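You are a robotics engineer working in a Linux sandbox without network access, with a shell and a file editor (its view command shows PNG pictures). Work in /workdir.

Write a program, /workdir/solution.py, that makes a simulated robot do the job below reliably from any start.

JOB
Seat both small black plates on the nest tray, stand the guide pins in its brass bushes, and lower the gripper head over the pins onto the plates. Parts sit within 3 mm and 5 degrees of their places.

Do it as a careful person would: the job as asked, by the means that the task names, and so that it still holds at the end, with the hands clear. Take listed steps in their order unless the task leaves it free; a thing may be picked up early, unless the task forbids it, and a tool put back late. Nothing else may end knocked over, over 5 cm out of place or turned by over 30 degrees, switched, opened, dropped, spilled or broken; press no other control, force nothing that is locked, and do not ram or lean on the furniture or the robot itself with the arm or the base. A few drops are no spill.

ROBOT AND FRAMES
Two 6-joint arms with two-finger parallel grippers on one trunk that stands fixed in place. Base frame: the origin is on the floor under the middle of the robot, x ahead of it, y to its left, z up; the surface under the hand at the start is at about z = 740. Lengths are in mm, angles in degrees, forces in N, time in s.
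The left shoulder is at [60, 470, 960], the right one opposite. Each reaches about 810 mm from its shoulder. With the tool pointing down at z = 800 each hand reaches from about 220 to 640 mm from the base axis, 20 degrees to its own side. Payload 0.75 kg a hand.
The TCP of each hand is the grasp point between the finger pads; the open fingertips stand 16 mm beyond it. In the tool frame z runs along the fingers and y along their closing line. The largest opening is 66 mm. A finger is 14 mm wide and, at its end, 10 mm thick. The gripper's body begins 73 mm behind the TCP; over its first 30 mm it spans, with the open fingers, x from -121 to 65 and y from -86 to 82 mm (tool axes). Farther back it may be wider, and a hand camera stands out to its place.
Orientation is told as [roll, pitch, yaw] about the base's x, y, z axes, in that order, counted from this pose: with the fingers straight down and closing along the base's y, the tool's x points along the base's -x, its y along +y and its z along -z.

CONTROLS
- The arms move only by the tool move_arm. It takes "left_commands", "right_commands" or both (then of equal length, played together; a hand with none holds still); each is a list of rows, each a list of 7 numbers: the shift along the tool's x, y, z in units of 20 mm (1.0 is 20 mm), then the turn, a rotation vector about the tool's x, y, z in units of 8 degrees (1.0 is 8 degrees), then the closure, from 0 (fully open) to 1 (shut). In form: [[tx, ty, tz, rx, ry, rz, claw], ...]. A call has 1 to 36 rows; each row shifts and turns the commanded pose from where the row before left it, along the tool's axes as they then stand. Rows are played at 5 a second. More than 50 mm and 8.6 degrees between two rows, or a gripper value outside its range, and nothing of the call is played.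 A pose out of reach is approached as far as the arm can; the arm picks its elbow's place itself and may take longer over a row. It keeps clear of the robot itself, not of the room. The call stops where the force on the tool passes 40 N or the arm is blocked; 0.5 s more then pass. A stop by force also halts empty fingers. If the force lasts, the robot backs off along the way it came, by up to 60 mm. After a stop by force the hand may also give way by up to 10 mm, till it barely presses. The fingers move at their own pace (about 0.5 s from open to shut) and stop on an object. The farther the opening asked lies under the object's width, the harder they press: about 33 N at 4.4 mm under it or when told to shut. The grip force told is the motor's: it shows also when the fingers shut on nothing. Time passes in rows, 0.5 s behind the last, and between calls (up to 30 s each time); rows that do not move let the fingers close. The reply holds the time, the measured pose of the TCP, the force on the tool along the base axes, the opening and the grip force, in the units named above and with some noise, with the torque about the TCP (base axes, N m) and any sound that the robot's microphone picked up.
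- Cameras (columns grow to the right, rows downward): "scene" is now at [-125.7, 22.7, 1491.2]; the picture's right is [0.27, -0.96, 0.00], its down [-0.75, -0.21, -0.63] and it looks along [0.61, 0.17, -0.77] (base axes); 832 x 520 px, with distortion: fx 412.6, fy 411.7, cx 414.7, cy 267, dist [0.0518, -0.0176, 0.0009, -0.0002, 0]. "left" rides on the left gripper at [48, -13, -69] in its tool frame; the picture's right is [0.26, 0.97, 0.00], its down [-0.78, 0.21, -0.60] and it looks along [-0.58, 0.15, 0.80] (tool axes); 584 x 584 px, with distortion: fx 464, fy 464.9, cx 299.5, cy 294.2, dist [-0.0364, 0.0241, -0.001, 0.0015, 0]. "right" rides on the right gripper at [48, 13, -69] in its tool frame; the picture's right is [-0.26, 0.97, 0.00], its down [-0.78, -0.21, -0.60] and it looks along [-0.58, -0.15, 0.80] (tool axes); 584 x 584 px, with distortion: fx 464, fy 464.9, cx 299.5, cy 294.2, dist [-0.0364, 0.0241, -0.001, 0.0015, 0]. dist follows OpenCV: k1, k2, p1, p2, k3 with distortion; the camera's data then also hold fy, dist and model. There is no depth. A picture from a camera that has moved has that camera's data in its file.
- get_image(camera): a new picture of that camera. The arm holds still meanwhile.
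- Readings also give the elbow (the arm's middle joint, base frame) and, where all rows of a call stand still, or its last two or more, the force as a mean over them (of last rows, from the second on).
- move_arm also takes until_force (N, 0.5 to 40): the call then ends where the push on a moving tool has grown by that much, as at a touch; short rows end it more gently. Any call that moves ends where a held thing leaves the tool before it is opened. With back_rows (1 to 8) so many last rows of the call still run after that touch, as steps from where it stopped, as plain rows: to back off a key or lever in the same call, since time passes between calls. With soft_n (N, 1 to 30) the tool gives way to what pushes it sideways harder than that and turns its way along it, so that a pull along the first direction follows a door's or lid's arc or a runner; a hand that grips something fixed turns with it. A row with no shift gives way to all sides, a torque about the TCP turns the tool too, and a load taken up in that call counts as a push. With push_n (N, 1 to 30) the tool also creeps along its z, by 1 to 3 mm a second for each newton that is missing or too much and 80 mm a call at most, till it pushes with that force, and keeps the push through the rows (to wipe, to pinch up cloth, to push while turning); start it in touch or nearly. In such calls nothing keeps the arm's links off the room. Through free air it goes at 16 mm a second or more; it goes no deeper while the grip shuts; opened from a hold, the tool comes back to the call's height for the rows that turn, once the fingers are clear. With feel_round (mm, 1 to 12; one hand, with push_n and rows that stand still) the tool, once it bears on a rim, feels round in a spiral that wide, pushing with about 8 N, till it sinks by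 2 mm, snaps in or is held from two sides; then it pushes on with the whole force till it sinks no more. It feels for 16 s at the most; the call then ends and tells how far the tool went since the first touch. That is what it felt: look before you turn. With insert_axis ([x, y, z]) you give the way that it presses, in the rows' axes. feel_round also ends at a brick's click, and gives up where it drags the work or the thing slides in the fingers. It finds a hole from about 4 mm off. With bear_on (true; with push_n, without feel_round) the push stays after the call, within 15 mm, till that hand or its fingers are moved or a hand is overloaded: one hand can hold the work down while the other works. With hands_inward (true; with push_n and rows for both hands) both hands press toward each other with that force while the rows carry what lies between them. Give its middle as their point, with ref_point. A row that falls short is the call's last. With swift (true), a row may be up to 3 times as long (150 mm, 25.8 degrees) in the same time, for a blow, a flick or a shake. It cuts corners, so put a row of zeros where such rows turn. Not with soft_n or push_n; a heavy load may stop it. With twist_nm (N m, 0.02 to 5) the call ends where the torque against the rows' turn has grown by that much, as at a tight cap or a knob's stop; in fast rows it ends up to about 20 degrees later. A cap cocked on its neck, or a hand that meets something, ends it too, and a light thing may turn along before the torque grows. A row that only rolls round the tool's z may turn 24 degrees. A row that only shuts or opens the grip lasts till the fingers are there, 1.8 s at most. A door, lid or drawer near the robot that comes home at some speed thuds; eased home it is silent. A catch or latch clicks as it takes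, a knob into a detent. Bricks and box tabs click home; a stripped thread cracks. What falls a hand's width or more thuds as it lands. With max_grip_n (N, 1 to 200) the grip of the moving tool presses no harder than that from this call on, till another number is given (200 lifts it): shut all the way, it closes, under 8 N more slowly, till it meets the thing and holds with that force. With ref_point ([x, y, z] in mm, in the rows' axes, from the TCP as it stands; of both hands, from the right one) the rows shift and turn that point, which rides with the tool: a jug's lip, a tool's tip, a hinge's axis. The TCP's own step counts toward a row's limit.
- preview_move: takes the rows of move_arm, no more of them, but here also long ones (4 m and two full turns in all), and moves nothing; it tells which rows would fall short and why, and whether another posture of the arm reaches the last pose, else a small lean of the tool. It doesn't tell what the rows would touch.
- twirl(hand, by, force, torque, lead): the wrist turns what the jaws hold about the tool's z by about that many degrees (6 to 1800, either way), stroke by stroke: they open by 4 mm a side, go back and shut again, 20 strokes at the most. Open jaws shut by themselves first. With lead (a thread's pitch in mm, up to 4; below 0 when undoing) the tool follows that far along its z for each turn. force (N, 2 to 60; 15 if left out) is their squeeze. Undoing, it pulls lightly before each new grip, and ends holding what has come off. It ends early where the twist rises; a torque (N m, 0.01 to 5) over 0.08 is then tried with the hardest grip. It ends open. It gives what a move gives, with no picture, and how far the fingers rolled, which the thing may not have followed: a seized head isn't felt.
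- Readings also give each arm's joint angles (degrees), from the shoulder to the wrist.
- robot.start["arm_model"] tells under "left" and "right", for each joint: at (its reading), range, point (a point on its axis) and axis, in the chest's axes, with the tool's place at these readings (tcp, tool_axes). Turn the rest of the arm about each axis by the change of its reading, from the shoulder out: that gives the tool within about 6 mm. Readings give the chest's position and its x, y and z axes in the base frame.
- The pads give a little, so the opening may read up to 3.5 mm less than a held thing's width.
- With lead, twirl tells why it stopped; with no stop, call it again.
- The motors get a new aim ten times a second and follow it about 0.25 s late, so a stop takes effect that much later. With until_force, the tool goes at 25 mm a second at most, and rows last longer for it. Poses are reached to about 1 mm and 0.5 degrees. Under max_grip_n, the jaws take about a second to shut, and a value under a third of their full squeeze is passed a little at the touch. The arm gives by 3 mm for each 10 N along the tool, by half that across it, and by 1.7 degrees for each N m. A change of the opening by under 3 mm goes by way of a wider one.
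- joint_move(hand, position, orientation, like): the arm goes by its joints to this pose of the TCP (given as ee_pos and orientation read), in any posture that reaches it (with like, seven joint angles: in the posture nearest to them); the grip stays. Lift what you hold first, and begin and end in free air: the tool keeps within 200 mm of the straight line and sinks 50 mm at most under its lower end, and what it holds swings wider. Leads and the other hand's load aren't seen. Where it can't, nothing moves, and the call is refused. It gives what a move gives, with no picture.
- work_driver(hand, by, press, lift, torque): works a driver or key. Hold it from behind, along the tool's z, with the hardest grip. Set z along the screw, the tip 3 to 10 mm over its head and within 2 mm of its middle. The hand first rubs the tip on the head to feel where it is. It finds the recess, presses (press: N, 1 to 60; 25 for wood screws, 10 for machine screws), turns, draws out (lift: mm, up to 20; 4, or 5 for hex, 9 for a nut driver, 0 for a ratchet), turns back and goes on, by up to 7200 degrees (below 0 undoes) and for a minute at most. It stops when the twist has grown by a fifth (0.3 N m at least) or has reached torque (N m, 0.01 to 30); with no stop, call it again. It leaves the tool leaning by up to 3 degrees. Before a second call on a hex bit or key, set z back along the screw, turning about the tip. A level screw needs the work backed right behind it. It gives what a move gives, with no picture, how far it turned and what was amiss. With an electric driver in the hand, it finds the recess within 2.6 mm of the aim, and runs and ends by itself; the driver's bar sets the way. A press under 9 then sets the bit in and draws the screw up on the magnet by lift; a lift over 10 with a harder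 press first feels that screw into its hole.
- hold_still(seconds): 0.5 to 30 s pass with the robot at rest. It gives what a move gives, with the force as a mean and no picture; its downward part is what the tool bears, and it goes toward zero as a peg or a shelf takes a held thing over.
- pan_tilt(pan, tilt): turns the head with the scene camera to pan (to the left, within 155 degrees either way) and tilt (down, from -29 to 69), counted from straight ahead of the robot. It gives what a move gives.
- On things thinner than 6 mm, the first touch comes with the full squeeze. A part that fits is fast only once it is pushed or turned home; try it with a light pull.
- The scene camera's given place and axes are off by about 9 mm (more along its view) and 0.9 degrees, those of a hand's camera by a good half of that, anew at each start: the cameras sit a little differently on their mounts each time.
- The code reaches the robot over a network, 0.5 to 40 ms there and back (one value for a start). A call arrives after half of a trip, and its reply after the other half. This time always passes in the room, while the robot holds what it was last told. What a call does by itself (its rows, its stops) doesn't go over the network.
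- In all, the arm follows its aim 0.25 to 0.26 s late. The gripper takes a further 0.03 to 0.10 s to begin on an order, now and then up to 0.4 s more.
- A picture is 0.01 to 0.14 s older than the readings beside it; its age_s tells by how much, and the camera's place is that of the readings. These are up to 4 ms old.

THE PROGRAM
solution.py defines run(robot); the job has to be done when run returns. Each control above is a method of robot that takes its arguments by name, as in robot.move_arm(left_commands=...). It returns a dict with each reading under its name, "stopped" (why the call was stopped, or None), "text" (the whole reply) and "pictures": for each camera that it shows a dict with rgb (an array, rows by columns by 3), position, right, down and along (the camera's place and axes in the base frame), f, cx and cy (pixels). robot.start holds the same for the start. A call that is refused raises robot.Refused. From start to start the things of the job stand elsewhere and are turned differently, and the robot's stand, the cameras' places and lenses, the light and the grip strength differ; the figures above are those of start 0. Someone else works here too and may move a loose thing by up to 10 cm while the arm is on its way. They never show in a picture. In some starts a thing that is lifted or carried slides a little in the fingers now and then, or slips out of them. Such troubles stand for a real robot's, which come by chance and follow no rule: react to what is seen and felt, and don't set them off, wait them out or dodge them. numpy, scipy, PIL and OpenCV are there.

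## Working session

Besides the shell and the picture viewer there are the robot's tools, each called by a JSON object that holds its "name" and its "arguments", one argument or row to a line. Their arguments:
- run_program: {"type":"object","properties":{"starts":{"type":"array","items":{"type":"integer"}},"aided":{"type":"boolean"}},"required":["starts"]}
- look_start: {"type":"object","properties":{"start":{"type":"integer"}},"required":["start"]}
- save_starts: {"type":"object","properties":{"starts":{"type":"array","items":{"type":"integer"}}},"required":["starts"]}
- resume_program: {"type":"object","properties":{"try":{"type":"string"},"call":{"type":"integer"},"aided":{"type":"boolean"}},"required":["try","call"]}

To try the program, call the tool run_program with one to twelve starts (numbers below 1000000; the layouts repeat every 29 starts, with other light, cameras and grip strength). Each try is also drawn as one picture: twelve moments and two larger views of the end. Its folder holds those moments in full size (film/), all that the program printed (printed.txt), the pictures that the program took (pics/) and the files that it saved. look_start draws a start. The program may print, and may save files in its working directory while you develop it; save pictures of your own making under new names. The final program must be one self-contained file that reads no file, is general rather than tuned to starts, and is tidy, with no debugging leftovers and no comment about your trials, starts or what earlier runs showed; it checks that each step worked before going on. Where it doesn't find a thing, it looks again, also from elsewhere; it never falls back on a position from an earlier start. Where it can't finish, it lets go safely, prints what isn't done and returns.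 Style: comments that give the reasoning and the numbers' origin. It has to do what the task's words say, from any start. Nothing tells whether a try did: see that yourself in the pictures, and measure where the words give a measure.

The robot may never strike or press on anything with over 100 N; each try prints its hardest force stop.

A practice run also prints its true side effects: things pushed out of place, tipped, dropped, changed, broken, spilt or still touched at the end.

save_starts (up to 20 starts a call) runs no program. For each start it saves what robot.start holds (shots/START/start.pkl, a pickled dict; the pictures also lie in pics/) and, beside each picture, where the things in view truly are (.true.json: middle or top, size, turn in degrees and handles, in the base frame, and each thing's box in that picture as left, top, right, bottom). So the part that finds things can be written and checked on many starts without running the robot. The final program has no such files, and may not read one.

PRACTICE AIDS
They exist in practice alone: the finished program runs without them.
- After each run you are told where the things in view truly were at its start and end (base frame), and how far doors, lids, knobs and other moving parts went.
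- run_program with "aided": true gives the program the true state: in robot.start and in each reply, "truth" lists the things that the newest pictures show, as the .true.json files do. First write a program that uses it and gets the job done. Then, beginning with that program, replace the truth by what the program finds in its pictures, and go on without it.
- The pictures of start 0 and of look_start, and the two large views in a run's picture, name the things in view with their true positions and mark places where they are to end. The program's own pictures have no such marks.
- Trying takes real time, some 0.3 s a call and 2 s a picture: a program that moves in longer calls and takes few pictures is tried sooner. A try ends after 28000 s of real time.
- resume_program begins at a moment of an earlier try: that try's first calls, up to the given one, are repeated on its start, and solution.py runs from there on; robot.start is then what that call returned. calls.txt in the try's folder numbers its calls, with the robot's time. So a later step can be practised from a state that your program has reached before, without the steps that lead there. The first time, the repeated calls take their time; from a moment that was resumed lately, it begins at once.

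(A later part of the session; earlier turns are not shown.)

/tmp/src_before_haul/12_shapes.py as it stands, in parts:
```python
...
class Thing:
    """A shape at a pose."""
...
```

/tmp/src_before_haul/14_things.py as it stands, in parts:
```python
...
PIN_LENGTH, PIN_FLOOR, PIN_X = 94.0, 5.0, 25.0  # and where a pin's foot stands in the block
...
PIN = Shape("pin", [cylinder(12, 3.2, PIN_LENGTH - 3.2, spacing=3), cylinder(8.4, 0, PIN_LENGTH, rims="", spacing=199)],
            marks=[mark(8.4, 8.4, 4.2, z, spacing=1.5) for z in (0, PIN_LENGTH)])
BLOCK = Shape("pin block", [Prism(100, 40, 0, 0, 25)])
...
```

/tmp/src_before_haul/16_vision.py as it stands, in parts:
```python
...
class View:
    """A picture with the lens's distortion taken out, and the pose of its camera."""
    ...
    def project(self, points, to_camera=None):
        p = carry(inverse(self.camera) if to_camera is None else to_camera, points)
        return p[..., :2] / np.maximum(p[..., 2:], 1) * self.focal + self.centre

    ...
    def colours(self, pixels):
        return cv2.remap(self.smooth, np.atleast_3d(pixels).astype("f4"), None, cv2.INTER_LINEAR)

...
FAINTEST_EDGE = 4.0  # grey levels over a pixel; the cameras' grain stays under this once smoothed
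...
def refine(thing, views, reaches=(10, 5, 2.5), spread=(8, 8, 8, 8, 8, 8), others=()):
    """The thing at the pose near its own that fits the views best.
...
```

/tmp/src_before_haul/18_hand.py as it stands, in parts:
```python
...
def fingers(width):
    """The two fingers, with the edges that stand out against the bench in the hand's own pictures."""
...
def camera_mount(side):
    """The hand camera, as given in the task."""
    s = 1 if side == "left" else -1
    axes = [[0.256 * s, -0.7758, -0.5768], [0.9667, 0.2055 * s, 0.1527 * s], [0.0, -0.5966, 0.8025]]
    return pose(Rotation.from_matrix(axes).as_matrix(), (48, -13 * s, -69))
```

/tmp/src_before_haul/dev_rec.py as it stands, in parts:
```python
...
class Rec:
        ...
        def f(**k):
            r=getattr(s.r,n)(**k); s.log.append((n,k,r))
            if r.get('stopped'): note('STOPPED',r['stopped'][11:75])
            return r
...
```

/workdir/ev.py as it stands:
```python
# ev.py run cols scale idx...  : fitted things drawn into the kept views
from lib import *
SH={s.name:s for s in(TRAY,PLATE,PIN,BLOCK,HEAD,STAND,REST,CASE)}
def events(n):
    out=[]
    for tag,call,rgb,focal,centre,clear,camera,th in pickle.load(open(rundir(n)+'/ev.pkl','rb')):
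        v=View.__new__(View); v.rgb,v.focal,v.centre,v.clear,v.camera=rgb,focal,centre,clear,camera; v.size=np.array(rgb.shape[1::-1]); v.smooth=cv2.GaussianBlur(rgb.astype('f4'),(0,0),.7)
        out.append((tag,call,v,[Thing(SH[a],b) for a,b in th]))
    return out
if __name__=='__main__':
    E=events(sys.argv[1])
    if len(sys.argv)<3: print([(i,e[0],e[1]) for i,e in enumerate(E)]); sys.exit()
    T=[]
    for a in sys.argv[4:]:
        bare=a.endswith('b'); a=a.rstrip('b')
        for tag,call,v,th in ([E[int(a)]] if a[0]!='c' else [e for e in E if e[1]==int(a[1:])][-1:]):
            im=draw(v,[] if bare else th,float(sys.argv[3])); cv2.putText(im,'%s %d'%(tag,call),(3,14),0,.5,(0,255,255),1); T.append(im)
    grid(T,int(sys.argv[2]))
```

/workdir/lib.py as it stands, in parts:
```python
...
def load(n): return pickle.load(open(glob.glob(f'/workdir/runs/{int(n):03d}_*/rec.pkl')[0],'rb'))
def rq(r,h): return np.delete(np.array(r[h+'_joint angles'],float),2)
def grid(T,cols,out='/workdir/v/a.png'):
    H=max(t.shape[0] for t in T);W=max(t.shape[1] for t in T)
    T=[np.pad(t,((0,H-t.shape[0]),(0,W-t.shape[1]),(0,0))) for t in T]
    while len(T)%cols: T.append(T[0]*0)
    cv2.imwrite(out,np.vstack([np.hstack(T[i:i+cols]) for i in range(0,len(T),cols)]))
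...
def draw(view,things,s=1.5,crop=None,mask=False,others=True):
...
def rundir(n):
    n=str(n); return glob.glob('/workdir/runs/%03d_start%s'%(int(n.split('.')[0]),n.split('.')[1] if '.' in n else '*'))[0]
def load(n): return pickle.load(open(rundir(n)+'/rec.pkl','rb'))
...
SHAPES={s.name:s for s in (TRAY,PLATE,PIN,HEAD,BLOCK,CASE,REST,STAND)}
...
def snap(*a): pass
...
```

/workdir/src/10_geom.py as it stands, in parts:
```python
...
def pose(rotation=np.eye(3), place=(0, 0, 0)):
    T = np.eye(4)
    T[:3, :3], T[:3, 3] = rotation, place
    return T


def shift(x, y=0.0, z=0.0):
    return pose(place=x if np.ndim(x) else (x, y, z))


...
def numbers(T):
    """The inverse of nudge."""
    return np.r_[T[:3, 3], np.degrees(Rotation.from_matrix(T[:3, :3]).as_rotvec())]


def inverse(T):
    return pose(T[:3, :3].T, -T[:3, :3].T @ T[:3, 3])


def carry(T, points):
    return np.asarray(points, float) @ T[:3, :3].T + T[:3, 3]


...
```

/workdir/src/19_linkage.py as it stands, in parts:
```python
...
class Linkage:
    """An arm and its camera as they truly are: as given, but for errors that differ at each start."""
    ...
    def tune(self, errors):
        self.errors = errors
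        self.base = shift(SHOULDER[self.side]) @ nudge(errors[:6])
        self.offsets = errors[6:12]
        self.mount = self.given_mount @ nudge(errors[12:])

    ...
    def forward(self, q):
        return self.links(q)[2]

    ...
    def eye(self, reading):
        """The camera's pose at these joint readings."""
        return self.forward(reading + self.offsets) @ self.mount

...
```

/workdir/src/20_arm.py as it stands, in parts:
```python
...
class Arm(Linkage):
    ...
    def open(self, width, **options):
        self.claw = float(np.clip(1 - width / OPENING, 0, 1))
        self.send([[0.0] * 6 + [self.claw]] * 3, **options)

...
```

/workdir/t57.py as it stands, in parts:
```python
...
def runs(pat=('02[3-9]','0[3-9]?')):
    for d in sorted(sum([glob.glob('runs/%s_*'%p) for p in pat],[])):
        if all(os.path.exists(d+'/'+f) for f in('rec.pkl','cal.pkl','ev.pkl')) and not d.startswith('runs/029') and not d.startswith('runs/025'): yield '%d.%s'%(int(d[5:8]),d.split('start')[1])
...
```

```bash
cd /workdir && cat > t58.py <<'EOF'
# pin data set: per pick the views (far hover, near hover, held...) with tool poses
from t57 import *
from ev import events
D=[]
for n in runs(('02[4-9]','0[3-9]?')):
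    L=load(n); tp,A=pickle.load(open(rundir(n)+'/cal.pkl','rb')); arms={s:Linkage(s) for s in A}
    for s in A: arms[s].tune(A[s])
    cur=None; SN=pickle.load(open(rundir(n)+'/snap.pkl','rb'))
    for tag,call,v,th in events(n):
        if tag not in('hover','held','after') or th[0].shape is not PIN: continue
        side=L[call][1]['camera']; a=arms[side]; T=a.forward(rq(L[call-1][2],side)+a.offsets); w=L[call-1][2][side+'_gripper_width']
        sn=[s for s in SN if s[0]<=call][-1]
        if cur is None or cur['snap']!=sn[0]: cur=dict(run=n,snap=sn[0],tray=sn[1],things=sn[2],mount=a.mount,side=side,ev=[]); D.append(cur)
        cur['ev'].append(dict(tag=tag,call=call,rgb=v.rgb,focal=v.focal,centre=v.centre,clear=v.clear,camera=v.camera,tool=T,w=w,pose=th[0].pose,truth=[t for t in L[call][2].get('truth',[]) if t['name'] in('guide pin','pin block')]))
pickle.dump(D,open('/tmp/pins.pkl','wb')); print(len(D))
EOF
python t58.py; cat > t59.py <<'EOF'
from lib import *
D=pickle.load(open('/tmp/pins.pkl','rb'))
def view(e):
    v=View.__new__(View); v.rgb,v.focal,v.centre,v.clear,v.camera=e['rgb'],e['focal'],e['centre'],e['clear'],e['camera']; v.size=np.array(v.rgb.shape[1::-1]); v.smooth=cv2.GaussianBlur(v.rgb.astype('f4'),(0,0),.7); return v
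def things(d): return [Thing(SHAPES[k],T) for k,T in d['things']]
if __name__=='__main__':
  R=[]
  for d in D:
    H=[e for e in d['ev'] if e['tag']=='hover']; TH=things(d); B=[t for t in TH if t.shape is BLOCK]
    if len(H)<2 or not B or abs(H[0]['pose'][2,2])<.9: continue
    homes=[x for x in(-PIN_X,PIN_X)]; mid=lambda T:carry(T,PIN.middle); x=min(homes,key=lambda x:np.linalg.norm(mid(B[0].pose@shift(x,0,5))-mid(H[0]['pose'])))
    if np.linalg.norm(mid(B[0].pose@shift(x,0,5))-mid(H[0]['pose']))>8: continue
    out=[];sc=[]
    for e in H[:2]:
        b=refine(B[0],[view(e)],(12,6,3,2),(2,2,1,.3,.3,1),[t for t in TH if t is not B[0]]); out+=[mid(b.pose@shift(x,0,5)),mid(e['pose'])]; sc.append(b.score)
    Rt=H[1]['tool'][:3,:3]; R.append(np.r_[np.concatenate([(o-out[0])@Rt for o in out[1:]]),sc])
  R=np.array(R); print(len(R),'pin far / block near / pin near, less block far; scores'); print(np.percentile(R,[0,10,50,90,100],axis=0).round(1))
EOF
python t59.py
```

```text
79
52 pin far / block near / pin near, less block far; scores
[[-1.3 -0.8 -2.3 -2.5 -0.9 -1.  -3.9 -1.3 -1.2  0.7  0.4]
 [-1.  -0.4 -1.1 -0.8 -0.3 -0.5 -3.  -0.7 -1.   0.8  0.7]
 [-0.5  0.  -0.4 -0.3  0.2  0.1 -1.3  0.  -0.3  0.9  0.8]
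 [ 0.   0.4  0.1  0.3  0.6  0.4  0.   0.8  0.8  0.9  0.9]
 [ 1.2  0.7  0.5  1.7  1.1  0.7  1.1  1.6  1.4  0.9  0.9]]
```

```bash
cd /workdir && cat > t60.py <<'EOF'
from t59 import *
import lib
def seek(self, pixels, normals, is_line, reach):
        steps = np.arange(-reach - 2.5, reach + 2.6, 0.5)
        track = pixels[:, None] + normals[:, None] * steps[:, None]
        along = (normals[:, ::-1] * (-1, 1))[:, None]
        tracks=[self.colours(track + k * along) for k in (-1, 0, 1)]
        profile = sum(tracks) / 3
        grey = profile.mean(2)
        contrast = np.linalg.norm(profile[:, 5:-3] - profile[:, 3:-5], axis=2)
        slant=np.linalg.norm(tracks[2]-tracks[0],axis=2)[:,5:-5]/2
        groove = np.minimum(grey[:, 8:], grey[:, :-8]) / 2 + (grey[:, 8:] + grey[:, :-8]) / 4 - grey[:, 4:-4]
        strength = np.where(is_line[:, None], groove, contrast)
        before, at, after = strength[:, :-2], strength[:, 1:-1], strength[:, 2:]
        peaks = np.where((at >= before) & (at > after) & (at > FAINTEST_EDGE)&(at>K[0]*slant), at, 0)
        offsets = steps[5:-5] + (before - after) / np.minimum(before - 2 * at + after, -1e-6) / 4
        best = np.arange(len(pixels))[:, None], np.argsort(-peaks)[:, :4]
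        return np.clip(offsets[best], -reach, reach), peaks[best] / (peaks[best] + 2 * FAINTEST_EDGE)
K=[0]; View.seek=seek
def held_cases():
  C=[]
  for d in D:
    H=[e for e in d['ev'] if e['tag']=='hover']; TH=things(d); B=[t for t in TH if t.shape is BLOCK]; HE=[e for e in d['ev'] if e['tag']=='held']
    if len(H)<2 or not B or not HE or abs(H[0]['pose'][2,2])<.9: continue
    mid=lambda T:carry(T,PIN.middle); x=min((-PIN_X,PIN_X),key=lambda x:np.linalg.norm(mid(B[0].pose@shift(x,0,5))-mid(H[0]['pose'])))
    if np.linalg.norm(mid(B[0].pose@shift(x,0,5))-mid(H[0]['pose']))>8: continue
    b=B[0]
    for e in H[:2]: b=refine(b,[view(e)],(12,6,3,2),(2,2,1,.3,.3,1) if e is H[0] else (1,1,1,.3,.3,.5),[t for t in TH if t is not B[0]])
    T=inverse(H[1]['tool'])@b.pose@shift(x,0,5); T[1,3]-=mid(T)[1]
    C+=[(d['run'],e,T) for e in HE[:2]]
  return C
if __name__=='__main__':
  C=held_cases(); pickle.dump([(r,e['call'],T) for r,e,T in C],open('/tmp/pinheld.pkl','wb')); print(len(C))
  for k in (0,2,3):
    K[0]=k; R=[]
    for run,e,T in C:
        v=view(e); hand=[Thing(fingers(e['w'])[0],np.eye(4))]
        F=[refine(Thing(PIN,T@shift(0,0,-s)),[v],(10,5,2.5),(.7,.4,2,.7,1,.7),hand) for s in range(-8,33,4)]
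        s=np.array([-carry(inverse(T),f.middle)[2]+47 for f in F]); sc=np.array([f.score for f in F]); true=20 if (run=='28.27' and e['call']>190) else 0
        ok=abs(s-true)<3; R.append((sc[ok].max(initial=0),sc[~ok].max(),run,e['call'],s[~ok][sc[~ok].argmax()]))
    A=np.array([r[:2] for r in R]); print(k,'true',np.percentile(A[:,0],[0,10,50]),'false',np.percentile(A[:,1],[50,90,100]),'margin',np.percentile(A[:,0]-A[:,1],[0,5,10,50]))
    print([(r[2],r[3],round(r[0],2),round(r[1],2),round(r[4])) for r in sorted(R,key=lambda r:r[0]-r[1])[:6]])
EOF
python t60.py | sed 's/np.float64//g'
```

```text
104
0 true [0.29 0.55 0.71] false [0.64 0.76 0.85] margin [-0.31 -0.06 -0.03  0.04]
[('27.18', 230, (0.34), (0.65), 12), ('27.18', 234, (0.53), (0.81), 12), ('24.7', 156, (0.41), (0.54), 29), ('24.11', 247, (0.76), (0.85), 3), ('26.7', 256, (0.42), (0.51), 28), ('28.25', 226, (0.66), (0.72), 4)]
2 true [0.17 0.49 0.64] false [0.54 0.66 0.8 ] margin [-0.34 -0.06 -0.03  0.07]
[('27.18', 234, (0.43), (0.77), 12), ('27.18', 230, (0.29), (0.59), 12), ('30.9', 167, (0.17), (0.27), 24), ('30.13', 187, (0.56), (0.63), -5), ('27.20', 231, (0.29), (0.35), 3), ('26.16', 205, (0.67), (0.72), -9)]
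3 true [0.15 0.43 0.62] false [0.51 0.62 0.77] margin [-0.34 -0.06 -0.05  0.07]
[('27.18', 234, (0.43), (0.77), 12), ('27.18', 230, (0.29), (0.56), 12), ('28.10', 155, (0.43), (0.51), 3), ('30.9', 167, (0.15), (0.22), 24), ('24.6', 217, (0.38), (0.45), 22), ('28.25', 226, (0.57), (0.63), 4)]
```

```bash
cd /workdir && cat > t61.py <<'EOF'
from t59 import *
P={(r,c):T for r,c,T in pickle.load(open('/tmp/pinheld.pkl','rb'))}
I=[]
for k in [('27.18',230),('24.7',156),('26.7',256),('30.9',167),('27.20',231),('26.16',205),('24.6',217),('28.27',198)]:
    d,e=[(d,e) for d in D for e in d['ev'] if (d['run'],e['call'])==k and e['tag']=='held'][0]; h=[x for x in d['ev'] if x['tag']=='hover'][1]
    v=view(e); a=h['rgb'][...,::-1]; b=draw(v,[Thing(PIN,P[k])],1.0); x=int(v.project(carry(P[k],(0,0,70)))[0])
    im=np.hstack([a[60:,x-75:x+75],b[60:,x-75:x+75]]).copy(); cv2.putText(im,'%s %d'%k,(3,14),0,.5,(0,255,255),1); I.append(im)
grid(I,4)
EOF
python t61.py
```

```text
(no output)
```

View /workdir/v/a.png

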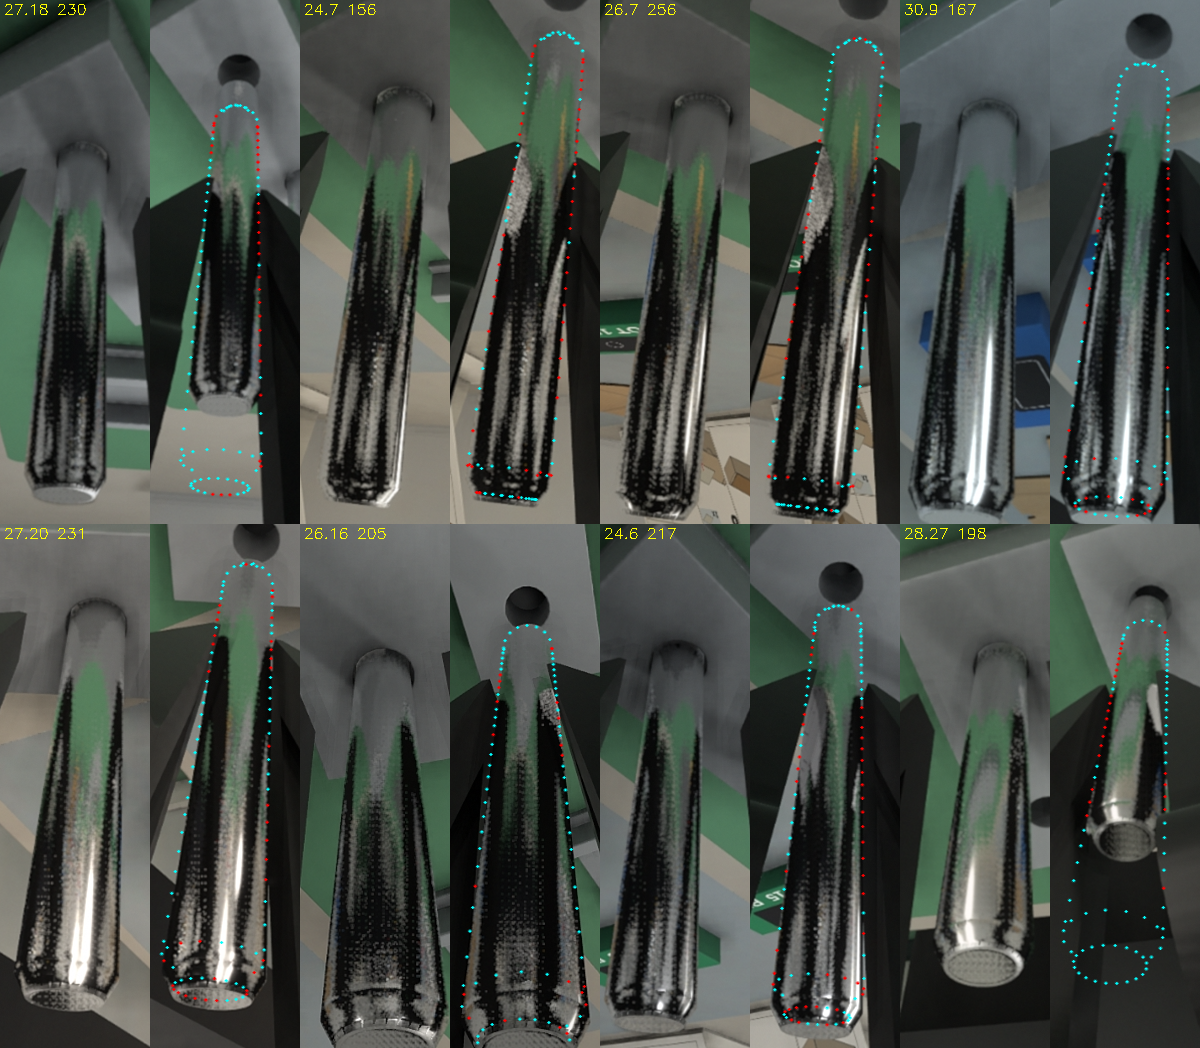

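```bash
cd /workdir && cat > t62.py <<'EOF'
from t59 import *
P={(r,c):T for r,c,T in pickle.load(open('/tmp/pinheld.pkl','rb'))}
I=[]
for k in [('26.7',256),('30.9',167),('27.20',231),('26.16',205),('24.6',217),('28.26',153)]:
    d,e=[(d,e) for d in D for e in d['ev'] if (d['run'],e['call'])==k and e['tag']=='held'][0]
    v=view(e); b=draw(v,[Thing(PIN,P[k])],2.5); x=int(v.project(carry(P[k],(0,0,85)))[0]*2.5)
    im=b[-420:,x-200:x+200].copy(); cv2.putText(im,'%s %d'%k,(3,14),0,.5,(0,255,255),1); I.append(im); print(k,numbers(inverse(camera_mount(d['side']))@d['mount']),carry(P[k],[(0,0,0),(0,0,94)]).round(1).tolist())
grid(I,3)
print([t for t in D[0]['ev'][0]['truth']][0])
EOF
python t62.py
```

```text
('26.7', 256) [-0.9   0.53  0.05  0.5   0.2  -0.01] [[19.4, -0.2, 45.9], [-19.1, 0.2, -39.8]]
('30.9', 167) [1.29 0.37 5.59 0.16 0.19 0.35] [[8.6, -0.1, 51.0], [-8.9, 0.1, -41.3]]
('27.20', 231) [-1.18 -0.85  6.8   0.22 -0.44 -0.13] [[9.2, 0.2, 46.9], [-10.0, -0.2, -45.1]]
('26.16', 205) [-2.2   3.14 -2.91 -0.17 -0.01 -0.15] [[-0.0, -0.0, 48.8], [0.8, 0.0, -45.2]]
('24.6', 217) [-1.67  0.1  -3.32  0.11  0.43 -0.33] [[8.3, -0.1, 48.4], [-10.1, 0.1, -43.7]]
('28.26', 153) [ 3.19 -1.41 -6.2  -0.08  0.25 -0.27] [[21.2, -0.0, 45.5], [-17.2, 0.0, -40.3]]
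{'name': 'guide pin', 'centre': [277.0, 21.0, 792.0], 'size': [12.0, 12.0, 94.0], 'yaw': -91.0, 'tilt': 0, 'foot_top_z': [745.0, 839.0]}
```

View /workdir/v/a.png

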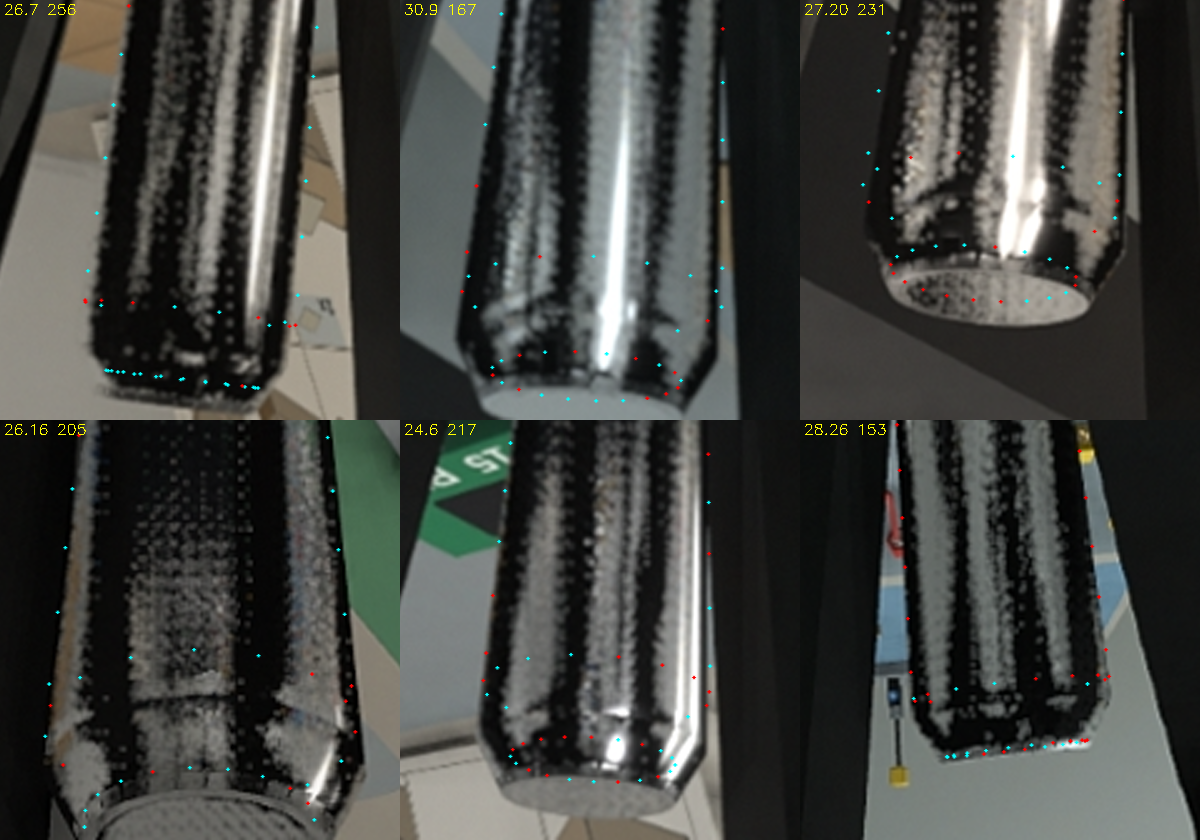

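```bash
cd /workdir; wc -l src/*; cat src/50_job.py
```

```text
   96 src/10_geom.py
  137 src/12_shapes.py
   42 src/14_things.py
  233 src/16_vision.py
   54 src/17_find.py
   49 src/18_hand.py
   73 src/19_linkage.py
  180 src/20_arm.py
  146 src/30_room.py
  209 src/35_plan.py
  242 src/40_cell.py
  353 src/50_job.py
   38 src/dev_rec.py
 1852 total


# ---------------------------------------------------------------- picking up and putting down

# How far over its place a part is lined up: just clear of the boss, the bush or the pins' tops.
# The head has 3 mm of play on the pins, so it is lined up once more before it lands.
ENTRY = {PLATE: (7.0,), PIN: (25.0,), HEAD: (42.0, 6.0)}
# How much higher it arrives, since it may have slid down in the fingers on the way.
SPARE = {PLATE: 12.0, PIN: 25.0, HEAD: 22.0}
# How far it may be from its place when it is let go, and how far afterwards: sideways, in height and in tilt.
# A plate that isn't over its boss rides 1 mm high or more; a pin or the head that has entered slides on by itself.
ENTERED = {PLATE: (1.3, 0.7), PIN: (3.5, 8.0), HEAD: (1.5, 4.0)}
SEATED = {PLATE: (1.6, 1.2, 1.2), PIN: (2.8, 5.0, 3.5), HEAD: (2.4, 2.5, 2.0)}
# How far round a part that has landed on a rim feels for its place.
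FEEL = {PLATE: 4.0, PIN: 9.0, HEAD: 5.0}
MOST_STEPS = 60  # the job takes ten without troubles


def sits(thing, goal):
    """Whether a part is in the place goal, whichever way round."""
    sideways, height, tilt = SEATED[thing.shape]
    off = thing.middle - carry(goal, thing.shape.middle)
    axis = 2 if thing.shape is PIN else 0
    return (np.linalg.norm(off[:2]) < sideways and abs(off[2]) < height and abs(thing.pose[2, 2]) > np.cos(np.radians(tilt))
            and abs(thing.pose[:3, axis] @ goal[:3, axis]) > np.cos(np.radians(4)))


def squared(T):
    """A thing's pose in the tool frame, turned about the TCP till it lies flat against the pads."""
    across = max([*T[:3, :3].T, *-T[:3, :3].T], key=lambda axis: axis[1])
    return turn(unit(np.cross(across, (0, 1, 0))) * angle(across, np.array([0, 1, 0]))) @ T


class Job(Cell):
    """Brings the parts to their places."""

    def __init__(self, robot):
        super().__init__(robot)
        self.busy, self.plan, self.stuck = self.arms["left"], None, 0
        self.tried, self.shunned = [], []  # tool poses of all picks so far, and of those that led to trouble

    def goals(self, shape):
        return [self.tray.pose @ place for place in PLACES[shape]]

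    def placed(self, thing):
        return any(sits(thing, goal) for goal in self.goals(thing.shape))

    def vacant(self, shape):
        return [goal for goal in self.goals(shape) if not any(sits(thing, goal) for thing in self.of(shape))]

    def in_the_way(self, thing, T):
        """A part that would lie on the thing, or in it, at the pose T; else None."""
        points = carry(T, thing.shape.cloud)
        for other in [other for shape in PLACES for other in self.of(shape) if other is not thing]:
            if not self.placed(other):
                top = Relief([other]).under(points, 0)
                if (top > np.maximum(points[:, 2].max() + 3, TABLE + 1)).any() or (
                        T is not thing.pose and (top > np.maximum(points[:, 2] + 3, TABLE + 1)).any()):
                    return other
            elif other.shape is HEAD and np.linalg.norm(points.mean(0) - self.tray.middle) < 110:
                return other
        return None

    def choose(self, shape):
        """The next thing to take for this step of the job, and the stance for it. Sets the plan."""
        loose, goals = [thing for thing in self.of(shape) if not self.placed(thing)], self.vacant(shape)
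        if not loose:
            raise GiveUp("a %s can't be found" % shape.name)
        snap(self)  # DEV
        plans = {(thing, i): Plan(shape, goal, self.arms.values(), self.others(thing), self.tray)
                 for thing in loose for i, goal in enumerate(goals)}
        blocked = {(thing, i): self.in_the_way(thing, thing.pose) or self.in_the_way(thing, goals[i]) for thing, i in plans}
        costs = {move: min(plan.pick(move[0].pose, regrip=False)[0], 3 * REGRIP) for move, plan in plans.items()}

        def urgency(move):
            """Pair things and places for the least cost in all. The harder goes first, while the tray is free to regrip on."""
            rest = sum(cost for other, cost in costs.items() if other[0] is not move[0] and other[1] != move[1])
            return round(costs[move] + rest, 3), -costs[move]

        for thing, i in sorted([move for move in plans if not blocked[move]], key=urgency):
            self.plan = plans[thing, i]
            cost, pick = self.plan.pick(thing.pose, self.shunned)
            note('PLAN', shape.name, i, cost, pick and (pick.arm.side, round(pick.grip.width), round(angle((pick.pose @ pick.grip.pose)[:3, 2], -UP)), pick.opening))  # DEV
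            if pick:
                return thing, pick
        for thing in filter(None, blocked.values()):
            self.plan = Plan(thing.shape, self.goals(thing.shape)[0], self.arms.values(), self.others(thing), self.tray)
            self.plan.direct = False
            pick = self.plan.pick(thing.pose, self.shunned)[1]
            note('CLEAR', thing.shape.name, bool(pick))  # DEV
            if pick:
                return thing, pick
        for thing in loose:  # it may have been seen wrongly, so seek it anew
            self.things.remove(thing)
            self.look_round(self.nearest_arm(thing.middle), thing.middle)
        self.stuck += 1
        raise (GiveUp if self.stuck > 2 else Mishap)("no hand can bring the %s to its place" % shape.name)

    def sight(self, arm, thing, T):
        """The thing as the hand sees it near the pose T. That also makes up for the arm's error in this posture."""
        view = self.picture(arm)
        seen = refine(Thing(thing.shape, T), [view], (16, 8, 4, 2), (3, 3, 1.5, 1.5, 1.5, 3), self.others(thing))
        keep('hover', view, [seen]); note('hover', thing.shape.name, seen.score, seen.support, 'moved', seen.middle - carry(T, thing.shape.middle), truth(thing.shape.name, seen.middle))  # DEV
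        if seen.score < FAIR_SCORE[thing.shape]:
            self.things.remove(thing)
            self.doubted.append(thing)
            raise Mishap("the %s is no longer where it was" % thing.shape.name)
        return seen

    def pick(self, thing, stance):
        """Take a thing up, unless it turns out to lie otherwise than the stance was made for."""
        arm, grip, shape = stance.arm, stance.grip, thing.shape
        self.busy = arm
        self.tried.append(stance.pose @ grip.pose)
        arm.open(stance.opening)
        self.travel(arm, stance.pose @ grip.pose @ shift(0, 0, -grip.approach))
        seen = self.sight(arm, thing, stance.pose)
        tool = seen.pose @ grip.pose
        if gap(tool, stance.pose @ grip.pose)[0] > 6:
            thing.pose = grounded(seen).pose
            return
        near = tool @ shift(0, 0, -grip.overlap)
        arm.line(near)
        arm.settle(near, tolerance=1.2, tries=4)
        free = arm.line(tool, step=5, until_force=TOUCH)
        if free and (arm.tool[2, 3] > tool[2, 3] + 1 or np.linalg.norm(arm.miss(arm.q, tool, (0, 0, 0))) > 1.5):
            arm.correct(tool, (0, 0, 0), until_force=TOUCH)
        note('down', arm.miss(arm.q, tool, (0, 0, 0)) / MISS_WEIGHTS, arm.force)  # DEV
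        try:
            seen = self.sight(arm, thing, seen.pose)  # someone may have moved it meanwhile
            off = arm.tool[:3, 3] - (seen.pose @ grip.pose)[:3, 3]
            if np.linalg.norm(off) < 7 and off[2] < 3.5:
                arm.open(0)
            note('shut', arm.width, off, arm.force)  # DEV
            if not (5 if grip.rough else grip.width - 4) < arm.width < grip.width + 2.5:
                raise Mishap("the fingers didn't get hold of the %s" % shape.name)
        except Mishap:
            arm.open(stance.opening)
            arm.withdraw(grip.approach)
            raise
        self.things.remove(thing)
        arm.load, arm.holding = Thing(shape, inverse(arm.tool) @ seen.pose), arm.width
        arm.load.pose[1, 3] -= (arm.load.pose @ grip.pose)[1, 3]  # the pads have brought it to their middle
        height = arm.tool[2, 3]
        note('moment', '%.3f' % arm.moment(arm.q, arm.load))  # DEV
        if arm.moment(arm.q, arm.load) > SURE_MOMENT + 0.03:
            for up in (0, LIFT, 1.6 * LIFT):
                arm.lift(height + up)
                if self.haul(arm, stance):
                    return
        arm.lift(height + LIFT)

    def haul(self, arm, stance):
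        """Draw a load that is too far out for the shoulder in along the bench, and let go. Returns whether there was a way."""
        self.check_load(arm)
        way = Ways(arm, self.relief()).haul()
        if way:
            aside, begin, end = way
            note('HAUL', aside[0] - arm.q[0], begin[:3, 3] - arm.tool[:3, 3], end[:3, 3] - begin[:3, 3], '%.3f' % arm.moment(arm.solve(end, slack=8), arm.load))  # DEV
            if not (arm.swing(aside, step=20) and arm.line(begin, step=5) and arm.line(end, step=5)):
                raise Mishap("the %s caught on something" % arm.load.shape.name)
            note('hauled', arm.miss(arm.q, end, (0, 0, 0)) / MISS_WEIGHTS, arm.force)  # DEV
            self.check_load(arm)
            self.release(arm, Stance(arm, stance.grip, levelled(Thing(arm.load.shape, arm.tool @ arm.load.pose)), stance.opening, 0))
        return bool(way)

    def check_load(self, arm):
        """Measure how the load lies in the fingers, as it may have slid. Returns the view."""
        view = self.picture(arm)
        if arm.lost():
            raise Mishap("the %s slipped out of the fingers" % arm.load.shape.name)
        own = view.at(arm.mount)
        own.uncover()
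        hand, shape = [Thing(fingers(arm.width)[0], np.eye(4))], arm.load.shape

        # A pin's edges are too faint to overrule the pose that it was gripped in, so only slight changes are followed.
        def fitted(T):
            spread = (2, 0.5, 3, 1, 2, 1) if shape is PIN else (4, 0.8, 4, 1.5, 5, 1.5)
            return refine(Thing(shape, T), [own], (24, 12, 6, 3), spread, hand)

        seen = fitted(arm.load.pose)
        first = seen.score  # DEV
        if seen.score < (0.4 if shape is PIN else max(arm.load.score - 0.06, FAIR_SCORE[shape] + 0.1)):
            down = unit(arm.tool[2, :3] * (-1, 0, -1))
            guesses = [shift(slide * down) @ shift(0, 0, 8) @ turn(0, tilt, 0) @ shift(0, 0, -8) @ T
                       for T in (arm.load.pose, squared(arm.load.pose)) for tilt in (0, 10, -10, 22, -22, 36, -36)
                       for slide in ((0, 6) if shape is PLATE else (0, 8, 16, 26, 38))]
            best = max(map(fitted, guesses), key=lambda thing: thing.score)
            seen = best if best.score > seen.score + 0.04 else seen
        keep('held', own, [seen]); note('held', first, seen.score, seen.support, 'w', arm.width, numbers(seen.pose @ inverse(arm.load.pose)), carry(arm.tool, seen.middle), truth(seen.shape.name, carry(arm.tool, seen.middle)))  # DEV
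        arm.load = seen
        return view

    def deliver(self, arm):
        """Carry the load to its goal or to a spot for a new grip, as it now lies in the fingers."""
        self.check_load(arm)
        shape = arm.load.shape
        rough = arm.load.score < FAIR_SCORE[shape] or shape is not PIN and gap(arm.load.pose, squared(arm.load.pose))[1] > 5
        stance = self.plan.put((arm, Grip(shape, inverse(arm.load.pose), arm.width + 2, rough=rough)), drops=(0, 4))
        if stance is None:
            self.set_down(arm)
            raise Mishap("the %s couldn't be brought to its place as it was held" % shape.name)
        note('PUT', stance.final, stance.cost, stance.opening, carry(stance.pose, shape.middle) - self.tray.pose[:3, 3])  # DEV
        heights = ENTRY[shape] if stance.final else (8.0,)
        above = shift((heights[0] + SPARE[shape]) * UP) @ stance.pose @ stance.grip.pose
        self.travel(arm, above)
        for _ in range(3):
            view = self.check_load(arm)
            if max(gap(arm.load.pose @ stance.grip.pose, np.eye(4))) > 5:
                return
            goal = self.tray_error(view, [Thing(shape, arm.tool @ arm.load.pose)]) @ stance.pose
            if self.lower(arm, goal, heights, stance.final):
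                return self.release(arm, stance)
            arm.lift(above[2, 3])
        self.plan.direct = False
        raise Mishap("the %s doesn't go in" % shape.name)

    def tray_error(self, view, also=()):
        """What turns a true pose near the tray into the one at which this view has it."""
        tray = refine(self.tray, [view], (12, 6, 3, 2), (1.5, 1.5, 1.5, 0.3, 0.3, 0.3), self.things + list(also))
        keep('tray', view, [tray, *also]); note('tray', tray.score, tray.support, numbers(inverse(self.tray.pose) @ tray.pose))  # DEV
        return tray.pose @ inverse(self.tray.pose) if tray.score > 0.6 and tray.support > 50 else np.eye(4)

    def lower(self, arm, goal, heights, final):
        """Let the load down onto a pose, lining it up at these heights. Returns whether it has got there."""
        shape, tool = arm.load.shape, goal @ inverse(arm.load.pose)
        ends = carry(arm.load.pose, [(0, 0, 0), (0, 0, PIN_LENGTH if shape is PIN else 0)])
        foot = min(ends, key=lambda end: carry(tool, end)[2])
        sideways, height = ENTERED[shape] if final else (np.inf, 8.0)
        arm.line(shift(heights[0] * UP) @ tool, step=10)
        for begin, end in [*zip(heights, heights[1:])] + [(heights[-1], -3.0)] * 3:
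            arm.settle(shift(begin * UP) @ tool, foot)
            note('near', arm.miss(arm.q, tool, foot) / MISS_WEIGHTS, arm.force)  # DEV
            arm.sink(shift(end * UP) @ tool, foot)
            off = carry(arm.tool, foot) - carry(tool, foot)
            aside, enough = np.linalg.norm(off[:2]), end + 6 if end > 0 else height
            note('down', arm.miss(arm.q, tool, foot) / MISS_WEIGHTS, arm.force)  # DEV
            if final and off[2] > enough and aside < sideways and not arm.lost():  # in line, yet on a rim
                arm.feel(FEEL[shape])
                off = carry(arm.tool, foot) - carry(tool, foot)
                aside = np.linalg.norm(off[:2]) - FEEL[shape] / 2
                note('FELT', arm.miss(arm.q, tool, foot) / MISS_WEIGHTS, arm.force)  # DEV
            if arm.lost() or off[2] > enough and (aside < sideways or end > 0):
                return False
            if end < 0 and aside < sideways:
                return True
        return False

    def release(self, arm, stance):
        """Let go, back away, and see where the thing has come to rest."""
        shape = arm.load.shape
        arm.open(stance.opening)
        arm.load = None
        self.things.append(Thing(shape, stance.pose))
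        arm.withdraw(stance.grip.approach)
        view = self.picture(arm)
        thing, view = self.things[-1], view.at(inverse(self.tray_error(view)) @ view.camera)
        seen = refine(thing, [view], (16, 8, 4, 2), (2, 2, 3, 1.5, 1.5, 3), self.others(thing))
        keep('after', view, [seen]); note('after', seen.score, seen.support, seen.middle - thing.middle, 'tilt', angle(seen.pose[:3, 2], stance.pose[:3, 2]), sits(seen, stance.pose), truth(shape.name, seen.middle))  # DEV
        if not (stance.final and sits(seen, stance.pose)):
            thing.pose = grounded(seen).pose
        if seen.score < FAIR_SCORE[shape]:
            raise Mishap("the %s isn't where it was put" % shape.name)

    def set_down(self, arm):
        """Put the load down just as it is held: on the nearest free part of the bench, or else where it is."""
        relief = self.relief()
        low = shift(0, 0, TABLE - carry(arm.tool, arm.cloud)[:, 2].min()) @ arm.tool
        spots = [shift(*(spot - low[:3, 3])[:2]) @ low for spot in self.tray.middle + lattice((-30, -260, 0), (260, 160, 0), 20)]
        for T in sorted(spots, key=lambda T: gap(T, low)[0]):
            if relief.clearance(carry(T, arm.cloud), 20) > -0.5 and all(arm.solve(shift(z * UP) @ T) is not None for z in (0, 30)):
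                with contextlib.suppress(Mishap):
                    self.travel(arm, shift(30 * UP) @ T)
                break
        path = [arm.q]  # the shoulder alone can lower the hand from any posture
        while relief.clearance(carry(arm.forward(path[-1]), arm.cloud), 0) > -3 and len(path) < 100:
            path.append(path[-1] + (0, 0.4, 0, 0, -0.4, 0))
        arm.play(path, until_force=TOUCH)
        arm.open(min(arm.width + 16, OPENING))
        arm.load = None
        arm.withdraw(60)

    def recover(self, again):
        """Get clear after a mishap and look at what it has done. If it has happened again, begin with a new grip."""
        arm = self.busy
        arm.rest()
        if arm.lost():
            arm.load = None
        if arm.load and again:
            self.set_down(arm)
        if arm.load:
            arm.lift(arm.tool[2, 3] + 20)
        else:
            spot = arm.tool[:3, 3]
            arm.lift(spot[2] + 20)
            arm.open(OPENING)
            self.look_round(arm, spot)

    def undone(self):
        return [shape for shape in PLACES if self.vacant(shape)]

    def work(self):
        """Do the steps in their order, each time the first that isn't done, till a last look finds all in place."""
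        trouble, troubles = None, collections.Counter()
        for _ in range(MOST_STEPS):
            try:
                if trouble:
                    self.recover(troubles[trouble] % 2 == 0)
                    trouble = None
                if self.busy.load:
                    self.deliver(self.busy)
                elif self.undone():
                    self.pick(*self.choose(self.undone()[0]))
                else:
                    self.busy.open(OPENING)
                    self.look_round(self.busy, self.tray.middle)
                    if not self.undone():
                        return
            except (Mishap, self.robot.Refused) as mishap:
                print("Trouble: %s." % mishap)
                note('MISHAP', str(mishap))  # DEV
                trouble = str(mishap)
                troubles[trouble] += 1
                self.shunned += self.tried[-1:]
                if troubles[trouble] > 6:
                    break
        raise GiveUp("too much has gone wrong")

    def clear_away(self):
        """Set down what is still held, and take the hands out of the way."""
        if self.busy.load:
            self.set_down(self.busy)
        for arm in self.arms.values():
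            self.travel(arm, PARKED[arm.side])


def run(robot):
    job = Job(robot)
    try:
        for arm in job.arms.values():
            arm.swing(arm.solve(PARKED[arm.side]))
        job.find_tray()
        job.search(job.calibrate())
        job.work()
        print("The plates are seated, the pins stand in the bushes, and the head rests on the plates.")
    except (GiveUp, Mishap, robot.Refused) as reason:
        undone = job.undone() if job.tray else PLACES
        print("Stopped because %s. Not in place: %s." % (reason, ", ".join(shape.name for shape in undone)))
    try:
        if job.tray:
            job.clear_away()
    except (Mishap, robot.Refused) as reason:
        print("The hands aren't parked: %s." % reason)
```

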